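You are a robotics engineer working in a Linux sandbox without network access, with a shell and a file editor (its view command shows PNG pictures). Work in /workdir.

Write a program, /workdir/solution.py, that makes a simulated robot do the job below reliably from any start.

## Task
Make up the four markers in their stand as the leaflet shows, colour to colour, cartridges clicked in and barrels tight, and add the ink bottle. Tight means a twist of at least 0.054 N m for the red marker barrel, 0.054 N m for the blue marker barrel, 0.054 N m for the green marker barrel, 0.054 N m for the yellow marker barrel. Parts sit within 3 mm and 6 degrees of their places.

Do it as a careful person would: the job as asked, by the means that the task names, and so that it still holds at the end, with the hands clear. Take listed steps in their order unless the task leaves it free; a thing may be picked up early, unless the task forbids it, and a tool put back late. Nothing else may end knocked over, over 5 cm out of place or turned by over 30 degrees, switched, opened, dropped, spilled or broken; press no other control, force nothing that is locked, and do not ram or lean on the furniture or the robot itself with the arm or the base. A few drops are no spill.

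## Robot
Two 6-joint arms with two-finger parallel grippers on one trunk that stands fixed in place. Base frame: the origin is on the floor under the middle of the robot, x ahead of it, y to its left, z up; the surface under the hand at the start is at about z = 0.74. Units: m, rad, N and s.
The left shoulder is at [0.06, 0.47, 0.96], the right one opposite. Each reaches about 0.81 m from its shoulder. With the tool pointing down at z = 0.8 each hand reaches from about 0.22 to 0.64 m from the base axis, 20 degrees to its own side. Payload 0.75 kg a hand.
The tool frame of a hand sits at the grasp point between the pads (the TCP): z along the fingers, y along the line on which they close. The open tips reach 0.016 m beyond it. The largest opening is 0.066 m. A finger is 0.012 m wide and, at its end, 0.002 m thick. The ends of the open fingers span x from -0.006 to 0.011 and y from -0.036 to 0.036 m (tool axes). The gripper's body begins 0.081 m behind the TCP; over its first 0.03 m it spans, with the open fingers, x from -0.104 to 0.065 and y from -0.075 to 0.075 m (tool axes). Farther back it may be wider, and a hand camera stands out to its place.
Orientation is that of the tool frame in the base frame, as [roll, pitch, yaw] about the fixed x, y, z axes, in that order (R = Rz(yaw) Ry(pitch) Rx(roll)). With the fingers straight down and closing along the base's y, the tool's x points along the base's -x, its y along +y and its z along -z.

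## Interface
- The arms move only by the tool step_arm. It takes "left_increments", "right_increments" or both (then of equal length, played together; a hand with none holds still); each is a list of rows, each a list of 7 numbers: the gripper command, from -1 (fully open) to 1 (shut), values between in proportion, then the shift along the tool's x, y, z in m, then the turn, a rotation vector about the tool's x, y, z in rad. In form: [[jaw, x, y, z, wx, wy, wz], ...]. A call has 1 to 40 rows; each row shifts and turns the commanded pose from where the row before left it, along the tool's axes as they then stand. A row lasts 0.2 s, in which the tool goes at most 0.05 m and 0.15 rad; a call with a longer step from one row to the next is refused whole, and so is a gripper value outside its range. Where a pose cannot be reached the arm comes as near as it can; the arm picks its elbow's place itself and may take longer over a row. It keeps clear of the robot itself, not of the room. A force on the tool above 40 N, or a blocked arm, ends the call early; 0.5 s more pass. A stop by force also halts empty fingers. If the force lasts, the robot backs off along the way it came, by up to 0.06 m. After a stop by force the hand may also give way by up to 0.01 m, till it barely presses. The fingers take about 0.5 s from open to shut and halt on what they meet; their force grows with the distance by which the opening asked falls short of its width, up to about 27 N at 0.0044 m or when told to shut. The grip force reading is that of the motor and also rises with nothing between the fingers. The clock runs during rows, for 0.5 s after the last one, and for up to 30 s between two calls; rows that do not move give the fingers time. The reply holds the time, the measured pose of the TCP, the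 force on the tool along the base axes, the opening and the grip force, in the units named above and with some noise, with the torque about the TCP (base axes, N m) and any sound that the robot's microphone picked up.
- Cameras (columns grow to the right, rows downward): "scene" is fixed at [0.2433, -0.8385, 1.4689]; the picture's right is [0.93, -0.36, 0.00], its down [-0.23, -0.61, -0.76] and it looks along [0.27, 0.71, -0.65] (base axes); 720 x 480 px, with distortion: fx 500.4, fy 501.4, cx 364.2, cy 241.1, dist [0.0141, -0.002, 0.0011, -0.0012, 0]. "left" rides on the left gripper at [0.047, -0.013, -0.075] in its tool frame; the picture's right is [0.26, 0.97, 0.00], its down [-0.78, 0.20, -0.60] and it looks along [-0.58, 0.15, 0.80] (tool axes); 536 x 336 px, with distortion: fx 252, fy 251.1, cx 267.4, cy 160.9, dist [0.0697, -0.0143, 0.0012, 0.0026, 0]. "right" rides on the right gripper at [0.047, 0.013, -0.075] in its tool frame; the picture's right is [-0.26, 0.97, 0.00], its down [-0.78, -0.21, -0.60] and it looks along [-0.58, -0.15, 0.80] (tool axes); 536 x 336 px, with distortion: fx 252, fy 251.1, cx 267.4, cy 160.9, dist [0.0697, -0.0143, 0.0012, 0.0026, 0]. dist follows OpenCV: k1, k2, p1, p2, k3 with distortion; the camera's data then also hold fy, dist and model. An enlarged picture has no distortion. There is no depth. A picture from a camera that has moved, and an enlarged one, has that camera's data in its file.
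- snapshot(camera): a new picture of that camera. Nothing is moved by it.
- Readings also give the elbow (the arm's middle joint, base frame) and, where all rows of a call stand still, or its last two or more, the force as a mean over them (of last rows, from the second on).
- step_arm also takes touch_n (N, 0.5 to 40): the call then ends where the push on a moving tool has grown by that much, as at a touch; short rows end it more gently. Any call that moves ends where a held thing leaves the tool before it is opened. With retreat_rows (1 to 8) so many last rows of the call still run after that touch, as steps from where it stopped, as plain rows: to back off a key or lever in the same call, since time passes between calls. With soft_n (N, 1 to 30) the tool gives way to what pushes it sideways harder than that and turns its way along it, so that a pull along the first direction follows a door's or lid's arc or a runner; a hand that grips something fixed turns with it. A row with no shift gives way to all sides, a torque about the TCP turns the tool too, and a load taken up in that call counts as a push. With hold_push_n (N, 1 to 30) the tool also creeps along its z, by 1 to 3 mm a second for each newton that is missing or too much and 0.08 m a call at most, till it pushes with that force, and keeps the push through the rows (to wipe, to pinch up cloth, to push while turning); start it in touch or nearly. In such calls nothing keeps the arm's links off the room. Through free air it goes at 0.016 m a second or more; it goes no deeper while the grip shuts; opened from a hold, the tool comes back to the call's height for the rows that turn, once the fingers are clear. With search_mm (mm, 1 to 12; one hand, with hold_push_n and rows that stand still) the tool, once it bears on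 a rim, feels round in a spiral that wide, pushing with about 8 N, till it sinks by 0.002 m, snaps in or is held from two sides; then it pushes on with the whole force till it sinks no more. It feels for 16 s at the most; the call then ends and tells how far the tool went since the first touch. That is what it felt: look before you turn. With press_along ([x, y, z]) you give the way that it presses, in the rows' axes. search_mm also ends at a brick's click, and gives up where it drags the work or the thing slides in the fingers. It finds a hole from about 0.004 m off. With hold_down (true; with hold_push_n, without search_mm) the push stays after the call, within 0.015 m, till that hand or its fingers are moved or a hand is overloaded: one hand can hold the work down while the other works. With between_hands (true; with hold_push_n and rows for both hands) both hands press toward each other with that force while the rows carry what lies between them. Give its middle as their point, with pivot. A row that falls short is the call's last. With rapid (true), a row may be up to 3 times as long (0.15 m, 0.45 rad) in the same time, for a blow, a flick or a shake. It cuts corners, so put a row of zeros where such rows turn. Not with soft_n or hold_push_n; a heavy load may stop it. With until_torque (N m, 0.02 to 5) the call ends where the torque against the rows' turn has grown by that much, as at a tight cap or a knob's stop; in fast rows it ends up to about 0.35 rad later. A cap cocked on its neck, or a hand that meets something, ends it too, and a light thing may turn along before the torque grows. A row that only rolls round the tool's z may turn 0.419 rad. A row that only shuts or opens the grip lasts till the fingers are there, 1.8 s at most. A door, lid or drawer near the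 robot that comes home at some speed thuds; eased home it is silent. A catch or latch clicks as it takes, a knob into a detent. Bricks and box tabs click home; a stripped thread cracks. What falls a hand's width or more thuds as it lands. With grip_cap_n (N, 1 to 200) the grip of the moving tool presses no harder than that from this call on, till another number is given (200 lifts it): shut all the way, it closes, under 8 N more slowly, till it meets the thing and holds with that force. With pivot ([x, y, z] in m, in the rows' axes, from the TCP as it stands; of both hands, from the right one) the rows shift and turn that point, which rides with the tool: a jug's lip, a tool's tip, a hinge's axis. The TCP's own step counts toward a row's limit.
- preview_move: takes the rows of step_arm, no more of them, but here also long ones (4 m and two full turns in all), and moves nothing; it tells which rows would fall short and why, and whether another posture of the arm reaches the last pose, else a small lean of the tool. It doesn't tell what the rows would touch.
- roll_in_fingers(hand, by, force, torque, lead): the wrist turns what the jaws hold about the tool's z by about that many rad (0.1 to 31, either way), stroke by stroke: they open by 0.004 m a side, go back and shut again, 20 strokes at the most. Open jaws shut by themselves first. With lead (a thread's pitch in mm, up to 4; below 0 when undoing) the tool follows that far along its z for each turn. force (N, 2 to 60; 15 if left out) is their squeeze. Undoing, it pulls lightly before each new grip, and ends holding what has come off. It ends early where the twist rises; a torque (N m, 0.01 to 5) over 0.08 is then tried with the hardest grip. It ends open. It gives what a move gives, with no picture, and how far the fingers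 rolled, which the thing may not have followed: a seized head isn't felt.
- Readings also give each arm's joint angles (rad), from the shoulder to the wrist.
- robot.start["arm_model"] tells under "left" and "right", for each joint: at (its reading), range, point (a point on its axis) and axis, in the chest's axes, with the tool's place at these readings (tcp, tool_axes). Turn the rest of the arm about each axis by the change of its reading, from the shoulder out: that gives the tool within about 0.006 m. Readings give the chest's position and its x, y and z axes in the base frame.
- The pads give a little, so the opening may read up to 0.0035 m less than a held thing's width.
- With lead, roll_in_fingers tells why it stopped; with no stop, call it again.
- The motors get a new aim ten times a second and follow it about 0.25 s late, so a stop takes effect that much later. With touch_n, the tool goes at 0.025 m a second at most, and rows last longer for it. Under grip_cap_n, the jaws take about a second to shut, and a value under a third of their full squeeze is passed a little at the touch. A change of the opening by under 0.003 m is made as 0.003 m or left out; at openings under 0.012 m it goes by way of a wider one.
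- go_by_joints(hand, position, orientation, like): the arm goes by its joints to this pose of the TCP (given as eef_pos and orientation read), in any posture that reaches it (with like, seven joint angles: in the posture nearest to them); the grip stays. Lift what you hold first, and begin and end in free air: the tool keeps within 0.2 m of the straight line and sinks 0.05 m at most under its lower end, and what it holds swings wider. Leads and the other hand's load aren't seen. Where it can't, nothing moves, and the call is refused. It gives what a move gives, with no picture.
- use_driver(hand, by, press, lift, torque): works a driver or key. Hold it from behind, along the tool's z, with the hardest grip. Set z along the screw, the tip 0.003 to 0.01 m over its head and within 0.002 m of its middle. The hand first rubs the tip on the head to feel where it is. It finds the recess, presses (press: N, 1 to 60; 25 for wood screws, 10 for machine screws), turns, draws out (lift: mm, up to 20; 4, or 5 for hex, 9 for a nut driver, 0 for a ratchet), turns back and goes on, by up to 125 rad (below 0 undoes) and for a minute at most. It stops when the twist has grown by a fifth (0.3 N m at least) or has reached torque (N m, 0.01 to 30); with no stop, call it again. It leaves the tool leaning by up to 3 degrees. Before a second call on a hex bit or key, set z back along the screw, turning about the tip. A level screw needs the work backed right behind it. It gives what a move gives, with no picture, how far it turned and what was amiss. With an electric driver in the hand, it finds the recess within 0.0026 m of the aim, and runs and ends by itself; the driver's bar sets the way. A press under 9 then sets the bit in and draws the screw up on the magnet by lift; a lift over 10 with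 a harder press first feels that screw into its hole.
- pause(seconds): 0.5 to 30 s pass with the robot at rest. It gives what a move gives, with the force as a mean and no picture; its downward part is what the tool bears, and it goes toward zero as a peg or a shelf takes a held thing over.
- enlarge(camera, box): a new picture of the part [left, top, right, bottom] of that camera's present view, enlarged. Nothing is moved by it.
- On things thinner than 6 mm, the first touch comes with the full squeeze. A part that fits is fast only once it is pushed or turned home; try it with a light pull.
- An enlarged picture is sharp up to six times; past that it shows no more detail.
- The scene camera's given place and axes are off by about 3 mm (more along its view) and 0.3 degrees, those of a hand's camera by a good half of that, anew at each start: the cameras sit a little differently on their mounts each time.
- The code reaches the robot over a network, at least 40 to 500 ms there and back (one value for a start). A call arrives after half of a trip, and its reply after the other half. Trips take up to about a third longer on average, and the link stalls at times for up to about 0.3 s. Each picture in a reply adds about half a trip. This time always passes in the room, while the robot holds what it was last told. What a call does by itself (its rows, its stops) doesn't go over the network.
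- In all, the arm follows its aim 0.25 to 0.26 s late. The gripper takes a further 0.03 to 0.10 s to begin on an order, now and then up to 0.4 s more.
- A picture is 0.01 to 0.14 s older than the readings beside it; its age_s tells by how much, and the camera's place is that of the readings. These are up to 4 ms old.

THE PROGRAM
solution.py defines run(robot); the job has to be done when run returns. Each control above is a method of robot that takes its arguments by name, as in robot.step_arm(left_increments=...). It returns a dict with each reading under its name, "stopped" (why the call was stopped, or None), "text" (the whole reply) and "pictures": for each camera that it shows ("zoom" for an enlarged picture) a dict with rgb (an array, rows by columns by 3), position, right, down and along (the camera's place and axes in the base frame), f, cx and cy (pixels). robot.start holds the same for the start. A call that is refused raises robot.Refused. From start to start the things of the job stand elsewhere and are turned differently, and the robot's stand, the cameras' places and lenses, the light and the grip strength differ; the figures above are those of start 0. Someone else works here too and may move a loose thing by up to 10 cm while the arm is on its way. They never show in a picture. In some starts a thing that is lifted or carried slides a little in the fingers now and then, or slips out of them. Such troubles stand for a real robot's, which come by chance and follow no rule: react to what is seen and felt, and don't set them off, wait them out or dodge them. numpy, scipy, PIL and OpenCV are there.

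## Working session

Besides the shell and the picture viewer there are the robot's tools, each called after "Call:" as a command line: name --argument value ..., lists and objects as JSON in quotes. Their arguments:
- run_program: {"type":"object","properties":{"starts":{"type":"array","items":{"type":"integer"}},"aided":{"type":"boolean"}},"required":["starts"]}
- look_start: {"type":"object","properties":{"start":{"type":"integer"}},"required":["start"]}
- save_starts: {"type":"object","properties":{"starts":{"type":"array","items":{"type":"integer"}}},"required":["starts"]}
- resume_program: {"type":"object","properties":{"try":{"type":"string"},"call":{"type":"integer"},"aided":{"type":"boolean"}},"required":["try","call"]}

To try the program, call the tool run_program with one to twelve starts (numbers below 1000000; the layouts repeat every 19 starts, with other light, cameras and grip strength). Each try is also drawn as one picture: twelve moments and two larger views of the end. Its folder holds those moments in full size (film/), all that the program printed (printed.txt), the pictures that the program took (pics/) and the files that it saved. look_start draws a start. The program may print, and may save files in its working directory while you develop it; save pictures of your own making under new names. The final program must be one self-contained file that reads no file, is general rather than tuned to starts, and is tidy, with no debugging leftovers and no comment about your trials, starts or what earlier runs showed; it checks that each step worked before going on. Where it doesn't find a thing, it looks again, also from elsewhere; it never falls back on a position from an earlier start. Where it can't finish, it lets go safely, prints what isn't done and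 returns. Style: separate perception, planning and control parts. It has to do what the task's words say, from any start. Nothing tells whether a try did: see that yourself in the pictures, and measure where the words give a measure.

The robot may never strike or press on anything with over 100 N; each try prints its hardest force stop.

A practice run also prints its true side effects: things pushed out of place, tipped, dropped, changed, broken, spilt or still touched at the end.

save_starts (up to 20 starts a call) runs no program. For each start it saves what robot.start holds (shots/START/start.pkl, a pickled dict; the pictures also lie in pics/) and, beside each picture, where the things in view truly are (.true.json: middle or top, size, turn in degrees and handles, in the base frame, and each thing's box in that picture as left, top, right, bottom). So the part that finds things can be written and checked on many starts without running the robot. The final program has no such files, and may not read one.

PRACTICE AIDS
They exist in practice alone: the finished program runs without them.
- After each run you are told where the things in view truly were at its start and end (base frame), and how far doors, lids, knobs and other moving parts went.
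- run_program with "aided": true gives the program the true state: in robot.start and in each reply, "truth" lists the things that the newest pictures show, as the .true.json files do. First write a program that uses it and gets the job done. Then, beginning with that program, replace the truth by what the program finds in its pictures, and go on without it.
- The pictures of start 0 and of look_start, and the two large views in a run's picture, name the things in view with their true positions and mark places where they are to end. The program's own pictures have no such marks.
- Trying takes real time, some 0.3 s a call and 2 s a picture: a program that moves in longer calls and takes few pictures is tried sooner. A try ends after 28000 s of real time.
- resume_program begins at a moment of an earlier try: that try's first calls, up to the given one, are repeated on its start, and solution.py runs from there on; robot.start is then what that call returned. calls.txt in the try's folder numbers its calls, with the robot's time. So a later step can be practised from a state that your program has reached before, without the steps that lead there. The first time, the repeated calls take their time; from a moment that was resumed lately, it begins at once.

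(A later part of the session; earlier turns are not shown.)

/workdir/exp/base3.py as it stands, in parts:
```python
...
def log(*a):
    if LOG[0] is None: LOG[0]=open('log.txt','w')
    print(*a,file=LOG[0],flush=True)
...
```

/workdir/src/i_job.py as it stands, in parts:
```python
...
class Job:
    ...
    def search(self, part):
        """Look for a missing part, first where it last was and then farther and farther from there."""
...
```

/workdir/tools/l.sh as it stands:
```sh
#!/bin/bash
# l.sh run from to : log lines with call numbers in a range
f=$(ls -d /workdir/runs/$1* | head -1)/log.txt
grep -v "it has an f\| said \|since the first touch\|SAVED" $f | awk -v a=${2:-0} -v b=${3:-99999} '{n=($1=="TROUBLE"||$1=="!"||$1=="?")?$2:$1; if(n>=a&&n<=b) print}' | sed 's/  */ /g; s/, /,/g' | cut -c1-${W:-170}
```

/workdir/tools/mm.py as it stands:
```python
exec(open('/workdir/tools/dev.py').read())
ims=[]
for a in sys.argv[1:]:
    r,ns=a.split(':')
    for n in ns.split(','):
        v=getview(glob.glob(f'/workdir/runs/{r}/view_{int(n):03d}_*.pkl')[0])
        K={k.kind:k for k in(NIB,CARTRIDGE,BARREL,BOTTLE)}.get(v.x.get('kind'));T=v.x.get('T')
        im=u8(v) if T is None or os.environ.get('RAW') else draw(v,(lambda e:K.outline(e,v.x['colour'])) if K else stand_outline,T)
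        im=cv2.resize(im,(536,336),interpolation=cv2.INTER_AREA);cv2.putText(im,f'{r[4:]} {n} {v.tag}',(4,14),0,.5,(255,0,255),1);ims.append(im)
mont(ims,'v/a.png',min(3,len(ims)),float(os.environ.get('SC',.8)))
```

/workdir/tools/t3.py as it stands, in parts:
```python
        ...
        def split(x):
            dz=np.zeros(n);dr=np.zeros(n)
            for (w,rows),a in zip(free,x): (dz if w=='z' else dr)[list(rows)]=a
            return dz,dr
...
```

```bash
cd /workdir; tools/l.sh 050_start47 190 300 | cut -c1-130; echo; tools/l.sh 050_start50 670 760 | cut -c1-130; echo; tools/l.sh 050_start46 1070 1140 | cut -c1-130
```

```text
 193 stand v48 ([0.2,0.1,-0.2,0.0,-0.1,-0.1],1.0,280) 
 194 seat v49 ([0.1,-0.1,-0.0,-0.1,0.2,-0.9],0.94,86) 
194 done green nib unit 379.5 cpu 50
 198 inspect v50 ([-0.1,0.9,-0.2,3.5,-0.4,-1.5],0.97,155) 
198 pick blue nib unit L merit 2.1 tilt 10 open 35 390.9
 207 take l [-0.7,0.3,-0.0] lag [-3,21,4,-5,-3,2] w 0.0344
 208 shut l [-0.6,0.3,-0.3] lag [-2,20,4,-5,-3,2] w 0.0175
 209 lifted l [-3.1,2.6,-3.3] lag [-1,-19,-7,-4,7,7] w 0.0175
 210 held v51 ([-1.1,1.2,-0.1,2.0,0.9,-0.4],0.89,125) 
 212 held v52 ([0.0,-0.3,0.1,-0.0,-0.3,-0.8],0.86,121) 
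 216 meet v53 ([2.0,0.3,1.3,-2.1,0.1,0.9],0.92,64) 
 218 meet v54 ([0.4,-0.4,-0.6,-0.1,-0.0,-0.0],0.87,72) 
 225 received r [0.3,0.4,-0.6] lag [0,16,0,6,-2,-3] w 0.0154
 228 held v55 ([-0.7,0.3,-0.3,0.6,0.9,0.1],0.8,97) 
 231 stand v56 ([0.3,-0.1,-0.1,0.1,-0.1,-0.0],0.99,214) 
 233 held v57 ([-0.1,-0.1,0.0,-0.2,0.1,0.2],0.72,91) 
 235 stand v58 ([-0.3,-0.2,-0.2,0.0,-0.0,0.0],1.0,171) 
 247 probe r [0.7,-0.3,2.3] lag [-2,20,3,-1,-5,-5] w 0.0154
 252 stand v59 ([-0.5,0.7,0.1,0.1,-0.2,0.1],0.97,241) 
 253 seat v60 ([0.3,0.2,0.0,-0.1,0.4,-1.3],0.89,70) 
253 done blue nib unit 464.2 cpu 54
TROUBLE 253 trouble Trouble('there is no way to take the red nib unit') ['advance','fetch']
 258 locate v61 ([0.2,-0.5,0.5,1.3,-0.4,-0.2],0.98,348) ('',array([ 0.4341,-0.0772,-0.6317]))
 264 board [0.467 0.2545 0.027 ] [0.4666 0.2539 0.0292]
 268 stock red nib unit 0.5 [0.327 0.262 0.754] lying None
 271 inspect v64 ([-0.0,-0.1,0.3,0.2,0.4,0.1],0.91,145) 
271 pick red nib unit L merit 2.09 tilt 10 open 35 499.7
 282 take l [0.3,0.1,0.4] lag [3,16,3,-2,6,4] w 0.035
 283 shut l [0.2,0.4,0.0] lag [3,15,3,-1,5,4] w 0.0175
 284 lifted l [-1.0,-0.5,1.2] lag [1,-13,-8,1,3,3] w 0.0175
 285 held v65 ([0.7,-0.2,0.8,-0.5,-0.7,0.4],0.89,117) 
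 287 held v66 ([0.1,-0.5,0.2,-0.4,-0.1,-0.0],0.88,115) 
 291 meet v67 ([-1.8,0.6,-2.0,0.8,0.1,-0.6],0.72,52) 
 293 meet v68 ([1.4,-0.4,2.2,-0.5,0.1,-0.1],0.82,61) 
 298 received r [-0.6,-0.1,-1.4] lag [2,16,-1,6,1,-4] w 0.0152

 676 probe l [3.1,-3.7,5.4] lag [3,28,30,-7,-18,2] w 0.0055
 678 held v123 ([1.4,0.7,0.8,0.1,-1.9,0.0],0.76,32) 
 680 stand v124 ([0.2,0.0,0.1,-0.0,-0.0,-0.0],1.0,27) 
 690 probe l [-1.4,1.3,1.3] lag [0,3,24,2,-16,-6] w 0.0053
 695 stand v125 ([0.5,0.2,-0.5,0.0,-0.2,0.0],0.87,158) 
 696 seat v126 ([0.2,0.5,-3.2,-1.6,0.2,0.0],0.22,19) 
 699 stand v127 ([-1.2,-1.3,-2.0,0.1,-0.2,0.1],0.91,151) 
 700 seat v128 ([-0.4,-0.4,13.3,-1.6,-0.7,-0.0],0.14,16) 
 702 stand v129 ([0.0,1.1,-0.9,-0.1,0.3,-0.3],0.98,243) 
 703 seat v130 ([-0.1,1.4,-1.5,0.3,-0.2,-0.0],0.35,30) 
TROUBLE 703 trouble Trouble("the red ink cartridge doesn't show in its seat") ['advance','deliver','check_seat']
 710 locate v131 ([0.8,0.3,0.6,0.8,0.5,0.4],0.99,296) ('',array([ 0.4328,-0.1199,0.5833]))
 712 stand v132 ([0.5,0.1,-1.0,0.2,0.1,0.1],0.99,201) 
 713 seat v133 ([0.2,-1.0,-3.1,2.1,1.3,0.0],0.25,21) 
 715 stand v134 ([-0.6,-0.1,-0.2,0.0,-0.0,-0.2],0.94,208) 
 716 seat v135 ([0.4,0.6,-2.1,-1.3,1.2,0.0],0.26,22) 
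 718 stand v136 ([0.6,-1.4,-1.2,0.1,-0.3,0.1],0.92,213) 
 719 seat v137 ([-1.0,0.9,-3.1,-2.1,-2.5,0.0],0.28,24) 
 721 stand v138 ([-0.1,0.8,-0.7,0.2,0.1,0.1],0.98,251) 
 722 seat v139 ([-1.1,-0.6,-2.5,0.8,-1.0,-0.0],0.31,27) 
 726 stock red ink cartridge 0.34 [ 0.299 -0.227 0.742] lying None
 729 inspect v142 ([-0.3,-1.5,-1.2,-0.1,1.8,-0.0],0.91,103) 
729 pick red ink cartridge R merit 0.4 tilt 40 open 20 1223.6
 743 take r [-1.1,0.2,1.0] lag [-1,30,-4,11,-27,-6] w 0.0191
 744 shut r [0.1,0.7,1.2] lag [0,30,-4,5,-24,-5] w 0.008
 745 lifted r [0.0,-0.4,0.6] lag [0,-16,14,3,0,1] w 0.008
 746 held v143 ([0.8,1.6,0.5,-0.6,-0.6,-0.0],0.87,83) 
 748 stand v144 ([-0.5,0.7,-0.0,0.1,0.0,-0.2],0.91,169) 
 750 held v145 ([-0.0,1.0,0.9,-0.8,0.3,0.0],0.93,86) 
 752 stand v146 ([0.5,-0.1,-0.0,0.0,-0.0,0.1],1.0,5) 

 1075 locate v159 ([1.9,-2.0,0.3,0.9,0.1,-1.5],0.99,328) ('',array([ 0.4766,-0.0588,-0.9889]))
 1078 inspect v160 ([0.6,0.0,-0.7,0.0,-0.0,-0.0],0.87,103) 
1078 pick ink bottle R merit 2.58 tilt 10 open 37 1810.0
 1086 take r [-0.4,-0.2,0.8] lag [0,19,7,-7,-3,9] w 0.0363
 1087 shut r [-0.7,-0.7,0.5] lag [2,18,7,-7,-3,10] w 0.0
 1088 lifted r [1.7,0.5,1.1] lag [2,-15,-3,1,4,-3] w 0.0
TROUBLE 1088 trouble Trouble("the ink bottle isn't in the fingers") ['advance','fetch','check_held']
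 1094 locate v161 ([-0.0,-0.1,0.5,1.8,-0.1,0.0],0.97,346) ('',array([ 0.4765,-0.0589,-0.9886]))
 1098 board [ 0.4821 -0.4357 -0.0669] [ 0.4787 -0.4361 -0.0662]
 1102 stock ink bottle 0.42 [ 0.414 -0.499 0.779] up None
 1105 inspect v164 ([0.0,-0.3,-0.1,-0.0,0.0,0.0],0.85,102) 
1105 pick ink bottle R merit 2.58 tilt 10 open 37 1852.4
 1117 take r [-0.7,-0.4,-1.1] lag [2,14,10,-3,-8,2] w 0.037
 1118 shut r [-0.0,-0.4,-1.4] lag [3,14,9,-2,-2,3] w 0.0195
 1119 lifted r [0.4,0.2,0.3] lag [3,-15,-7,3,6,-4] w 0.0195
 1120 held v165 ([0.1,0.0,-0.2,-0.0,0.0,0.0],0.81,67) 
 1122 stand v166 ([0.1,0.2,-0.1,-0.0,-0.1,-0.0],1.0,128) 
 1124 held v167 ([0.4,1.9,-0.2,2.2,-0.4,0.0],0.75,63) 
 1126 stand v168 ([-0.0,-0.1,0.1,-0.1,-0.1,-0.0],0.99,105) 
 1136 probe r [-0.8,-0.4,0.3] lag [-1,27,-10,0,2,-2] w 0.0195
```

```bash
cd /workdir && tools/l.sh 050_start42 395 450 | cut -c1-130; echo; tools/l.sh 050_start41 800 885 | cut -c1-110 | awk '/twist/{printf "%s ",$3;next}{print}'; echo; tools/l.sh 050_start44 330 500 | grep -v " stand v" | cut -c1-130
```

```text
 397 inspect v75 ([1.9,-0.3,-0.2,0.5,-0.8,-0.3],0.86,134) 
397 pick green nib unit L merit 2.2 tilt 20 open 35 820.3
 405 take l [-1.3,-0.4,-1.7] lag [0,13,9,3,-4,-2] w 0.0346
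 406 shut l [-1.1,-0.3,-1.9] lag [0,13,9,3,-3,-2] w 0.0174
 407 lifted l [1.1,-0.7,0.3] lag [0,-19,-3,-4,4,8] w 0.0174
 408 held v76 ([0.3,0.5,-0.2,0.1,-0.2,-0.1],0.89,117) 
 410 held v77 ([0.0,-0.2,0.1,-0.1,-0.0,-0.1],0.88,115) 
 414 meet v78 ([-0.9,0.9,-0.8,-0.0,0.1,-0.0],0.91,53) 
 416 meet v79 ([0.5,0.3,0.4,0.0,-0.0,0.0],0.76,49) 
 419 received r [1.3,1.1,4.7] lag [3,21,1,7,-5,-2] w 0.0283
TROUBLE 419 trouble Trouble("the right hand didn't get hold of the green nib unit") ['advance','deliver','receive']
 428 locate v80 ([-0.1,-0.0,0.6,-0.9,-0.2,0.3],0.99,367) ('',array([ 0.3954,-0.0572,2.5603]))
 431 held v81 ([-0.0,-0.1,-0.0,-0.0,0.1,0.1],0.86,112) 
 435 meet v82 ([-2.3,0.7,1.2,0.1,-0.0,-0.2],0.9,56) 
 437 meet v83 ([-0.2,-0.1,-0.0,-0.0,-0.0,0.2],0.77,51) 
 445 received r [-0.2,1.1,0.3] lag [0,19,0,7,3,4] w 0.0154
 448 held v84 ([-0.1,0.8,-2.0,0.9,-0.7,-0.3],0.83,101) 

 800 rolled r [-0.8,-1.9,-6.4] lag [-1,22,3,-1,7,1] w 0.0177
0.062  808 rolled r [-0.5,-1.5,-2.9] lag [-1,27,7,1,5,1] w 0.0175
0.092  816 rolled r [-0.4,-1.1,-3.9] lag [-2,25,6,2,2,-1] w 0.018
0.037  825 rolled r [-1.8,0.7,-1.0] lag [-5,27,7,2,7,2] w 0.0145
0.123  ! 826 stopped in row 1 (right hand) the held thing left the tool; the commanded pose is now the measured one
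0.029 -0.009 0.065 0.088 0.059 0.034 0.063 0.05 0.031 0.061 0.052 0.065 0.064 0.074 TROUBLE 839 trouble Trouble('the green marker barrel slipped from the fingers') ['advance','fasten','screw_on'
 846 locate v139 ([-0.1,-0.0,1.5,0.3,0.6,-0.0],0.97,278) ('',array([ 0.4394,-0.1205,0.5295]))
 850 stand v140 ([0.1,-0.1,-0.2,0.2,-0.4,0.0],0.97,273) 
 859 above r [-1.0,-1.2,-1.7] lag [1,19,7,-6,-13,2] w 0.031
 ! 862 stopped in row 4 (right hand) the torque grew by the amount asked; the commanded pose is now the measur
 862 rolled r [-1.7,-0.7,-2.1] lag [-1,26,8,-1,0,-1] w 0.0177
0.042 0.108 0.15 0.121 0.189 0.148 0.147 0.216 0.218 0.214 0.207 0.196 0.227 0.237  877 screwed 0 True
 881 stand v141 ([-0.3,-0.3,0.3,-0.2,-0.2,-0.0],0.97,163) 
 882 seat v142 ([-0.7,0.6,-1.1,0.0,-0.2,0.0],0.86,129) 
882 done green marker barrel 1606.9 cpu 81
 885 inspect v143 ([-0.6,0.4,0.5,-0.4,-0.1,0.0],0.92,138) 
885 pick yellow marker barrel R merit 2.58 tilt 10 open 35 1617.4

 330 held v65 ([-1.7,0.3,-0.3,-0.8,-0.1,6.2],0.8,97) 
 332 held v66 ([-0.0,-0.3,0.2,-0.3,-0.0,0.1],0.67,80) 
 336 meet v67 ([-0.9,-1.2,1.1,-0.2,-0.6,0.4],0.78,79) 
 338 meet v68 ([-0.0,0.0,-0.0,-0.2,-0.0,0.2],0.79,77) 
 342 received r [1.6,-0.2,0.0] lag [4,18,-6,3,1,2] w 0.0153
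 345 held v69 ([-0.7,-1.5,-0.3,-0.9,-0.5,0.7],0.82,100) 
 351 held v71 ([0.0,0.1,0.2,0.3,0.2,0.0],0.8,95) 
 ! 367 stopped in row 2 (right hand) the force on the tool passed its limit at 40 N (the readings are from after the stop); the co
 367 probe r [-1.0,-0.6,10.6] lag [-1,29,4,-3,2,-1] w 0.0153
 369 held v73 ([-0.0,-0.5,0.1,-0.9,0.0,-0.2],0.85,100) 
 384 probe r [-0.1,1.9,11.2] lag [-4,57,15,-14,-19,-6] w 0.0153
 386 held v75 ([0.2,0.1,0.1,0.2,-0.2,-0.3],0.76,89) 
 396 probe r [0.1,1.1,11.6] lag [-4,56,10,-15,-8,-2] w 0.0153
 398 held v77 ([-0.0,0.0,0.1,0.1,0.0,0.2],0.83,99) 
 407 probe r [0.1,0.9,11.5] lag [2,69,4,-8,-10,-5] w 0.0153
 409 held v79 ([0.1,0.0,-0.1,-0.0,-0.2,0.1],0.74,86) 
 418 probe r [-2.0,1.6,11.4] lag [-12,65,7,-19,-25,-6] w 0.0153
 420 held v81 ([-0.2,-0.0,0.1,-0.0,0.4,-0.2],0.64,72) 
 430 probe r [0.9,-0.1,11.1] lag [12,72,6,-2,-19,-5] w 0.0153
 432 held v83 ([-0.2,-0.7,0.2,-1.1,0.2,-0.3],0.81,94) 
 442 probe r [0.5,1.2,11.3] lag [-1,40,16,-18,-2,5] w 0.0153
 444 held v85 ([0.1,0.5,0.1,0.8,-0.2,0.2],0.79,95) 
 459 probe r [1.4,1.4,11.5] lag [4,57,12,-9,-8,0] w 0.0153
TROUBLE 460 trouble Trouble("the blue nib unit didn't go in") ['advance','deliver','insert']
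 466 locate v87 None ('',None)
 468 locate v88 None ('',None)
 473 locate v89 ([-0.2,0.2,1.1,0.5,-0.5,0.2],0.96,226) ('',array([ 0.44 ,-0.0746,-0.3863]))
 478 held v91 ([-0.2,0.5,-0.0,0.7,0.0,0.1],0.8,96) 
 491 probe r [1.0,-0.3,3.3] lag [1,23,3,1,-4,5] w 0.0153
 497 seat v94 ([0.2,0.1,-0.9,0.1,0.8,-0.6],0.89,73) 
497 done blue nib unit 747.2 cpu 70
```

```bash
cd /workdir && tools/l.sh 050_start50 600 677 | cut -c1-130; python3 - <<'E'
import glob,re,collections
st=collections.defaultdict(lambda:collections.Counter())
for d in sorted(glob.glob('runs/04[58]_start*')+glob.glob('runs/050_start*')):
    cur=None;n=0;arm=None
    for l in open(d+'/log.txt').read().splitlines():
        m=re.match(r'\d+ pick (.*?) [LR] merit',l)
        if m: cur=m.group(1).split()[-1];n=0
        m=re.search(r'probe (\w) ',l)
        if m: n+=1;arm=m.group(1)
        if (' seat v' in l) and n: st[cur,arm][n]+=1;n=0
for k,v in st.items(): print(k,sorted(v.items()))
E
```

```text
 605 probe l [1.0,-1.2,7.1] lag [-4,27,23,-5,3,-7] w 0.006
 607 held v113 ([-2.2,0.3,0.5,-0.3,2.2,0.0],0.96,45) 
 609 stand v114 ([0.0,0.0,0.0,0.0,0.0,0.0],0.0,0) 
 620 probe l [0.0,-0.2,7.5] lag [-4,26,21,-2,-7,-12] w 0.0057
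 622 held v115 ([0.5,1.1,0.1,0.1,-0.6,0.0],0.98,43) 
 624 stand v116 ([-0.4,0.0,0.0,-0.0,-0.0,-0.0],1.0,53) 
 633 probe l [1.4,-2.8,6.7] lag [1,22,36,-8,-16,-2] w 0.0057
 635 held v117 ([0.4,0.6,0.4,0.5,-0.4,0.0],0.94,42) 
 637 stand v118 ([-0.0,-0.2,0.1,-0.0,-0.0,-0.0],1.0,9) 
 646 probe l [0.6,-1.7,7.4] lag [1,28,25,-4,-4,-7] w 0.0055
 648 held v119 ([0.7,1.1,-0.7,0.1,-0.9,0.0],0.93,41) 
 650 stand v120 ([0.0,0.0,0.0,0.0,0.0,0.0],0.0,0) 
 663 probe l [0.0,-3.2,6.2] lag [0,19,33,-8,-8,2] w 0.0055
 665 held v121 ([2.3,1.3,0.9,0.4,-2.4,0.0],0.93,41) 
 667 stand v122 ([-0.0,-0.3,0.0,-0.0,-0.0,-0.0],1.0,60) 
 676 probe l [3.1,-3.7,5.4] lag [3,28,30,-7,-18,2] w 0.0055
('unit', 'r') [(1, 81), (2, 21), (3, 5), (4, 5), (5, 3), (7, 2), (8, 3), (9, 1)]
('cartridge', 'l') [(1, 113), (2, 10), (3, 1), (5, 1), (8, 1)]
('barrel', 'r') [(1, 126), (2, 1), (3, 1)]
('bottle', 'r') [(1, 24), (2, 2), (3, 1), (4, 3), (6, 1), (18, 1)]
('unit', 'l') [(1, 6), (2, 1)]
('cartridge', 'r') [(1, 2), (3, 1)]
```

```bash
cd /workdir; tools/l.sh 050_start50 565 606 | cut -c1-130; SC=0.9 python3 tools/mm.py 050_start50:109,111,112,113,114,118
```

```text
 568 take l [0.1,-0.2,-0.1] lag [3,-30,9,0,-5,-3] w 0.0255
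 569 shut l [0.6,-0.6,0.9] lag [2,-28,10,-1,-5,-3] w 0.0062
 570 lifted l [-3.3,0.6,-4.6] lag [-1,-23,3,1,5,1] w 0.006
 571 held v107 ([0.4,6.3,0.7,-0.1,0.7,0.0],0.82,47) 
 573 stand v108 ([0.3,0.6,-0.0,0.0,-0.1,-0.3],0.94,152) 
 575 held v109 ([-0.6,2.5,0.8,-0.7,0.3,0.0],0.96,49) 
 577 stand v110 ([0.0,0.0,0.0,0.0,0.0,0.0],0.0,0) 
 591 probe l [1.0,-2.3,7.2] lag [1,29,17,-11,1,7] w 0.006
 593 held v111 ([0.5,1.5,0.4,0.2,-0.6,0.0],0.98,47) 
 595 stand v112 ([0.0,0.0,0.0,0.0,0.0,0.0],0.0,0) 
 605 probe l [1.0,-1.2,7.1] lag [-4,27,23,-5,3,-7] w 0.006
```

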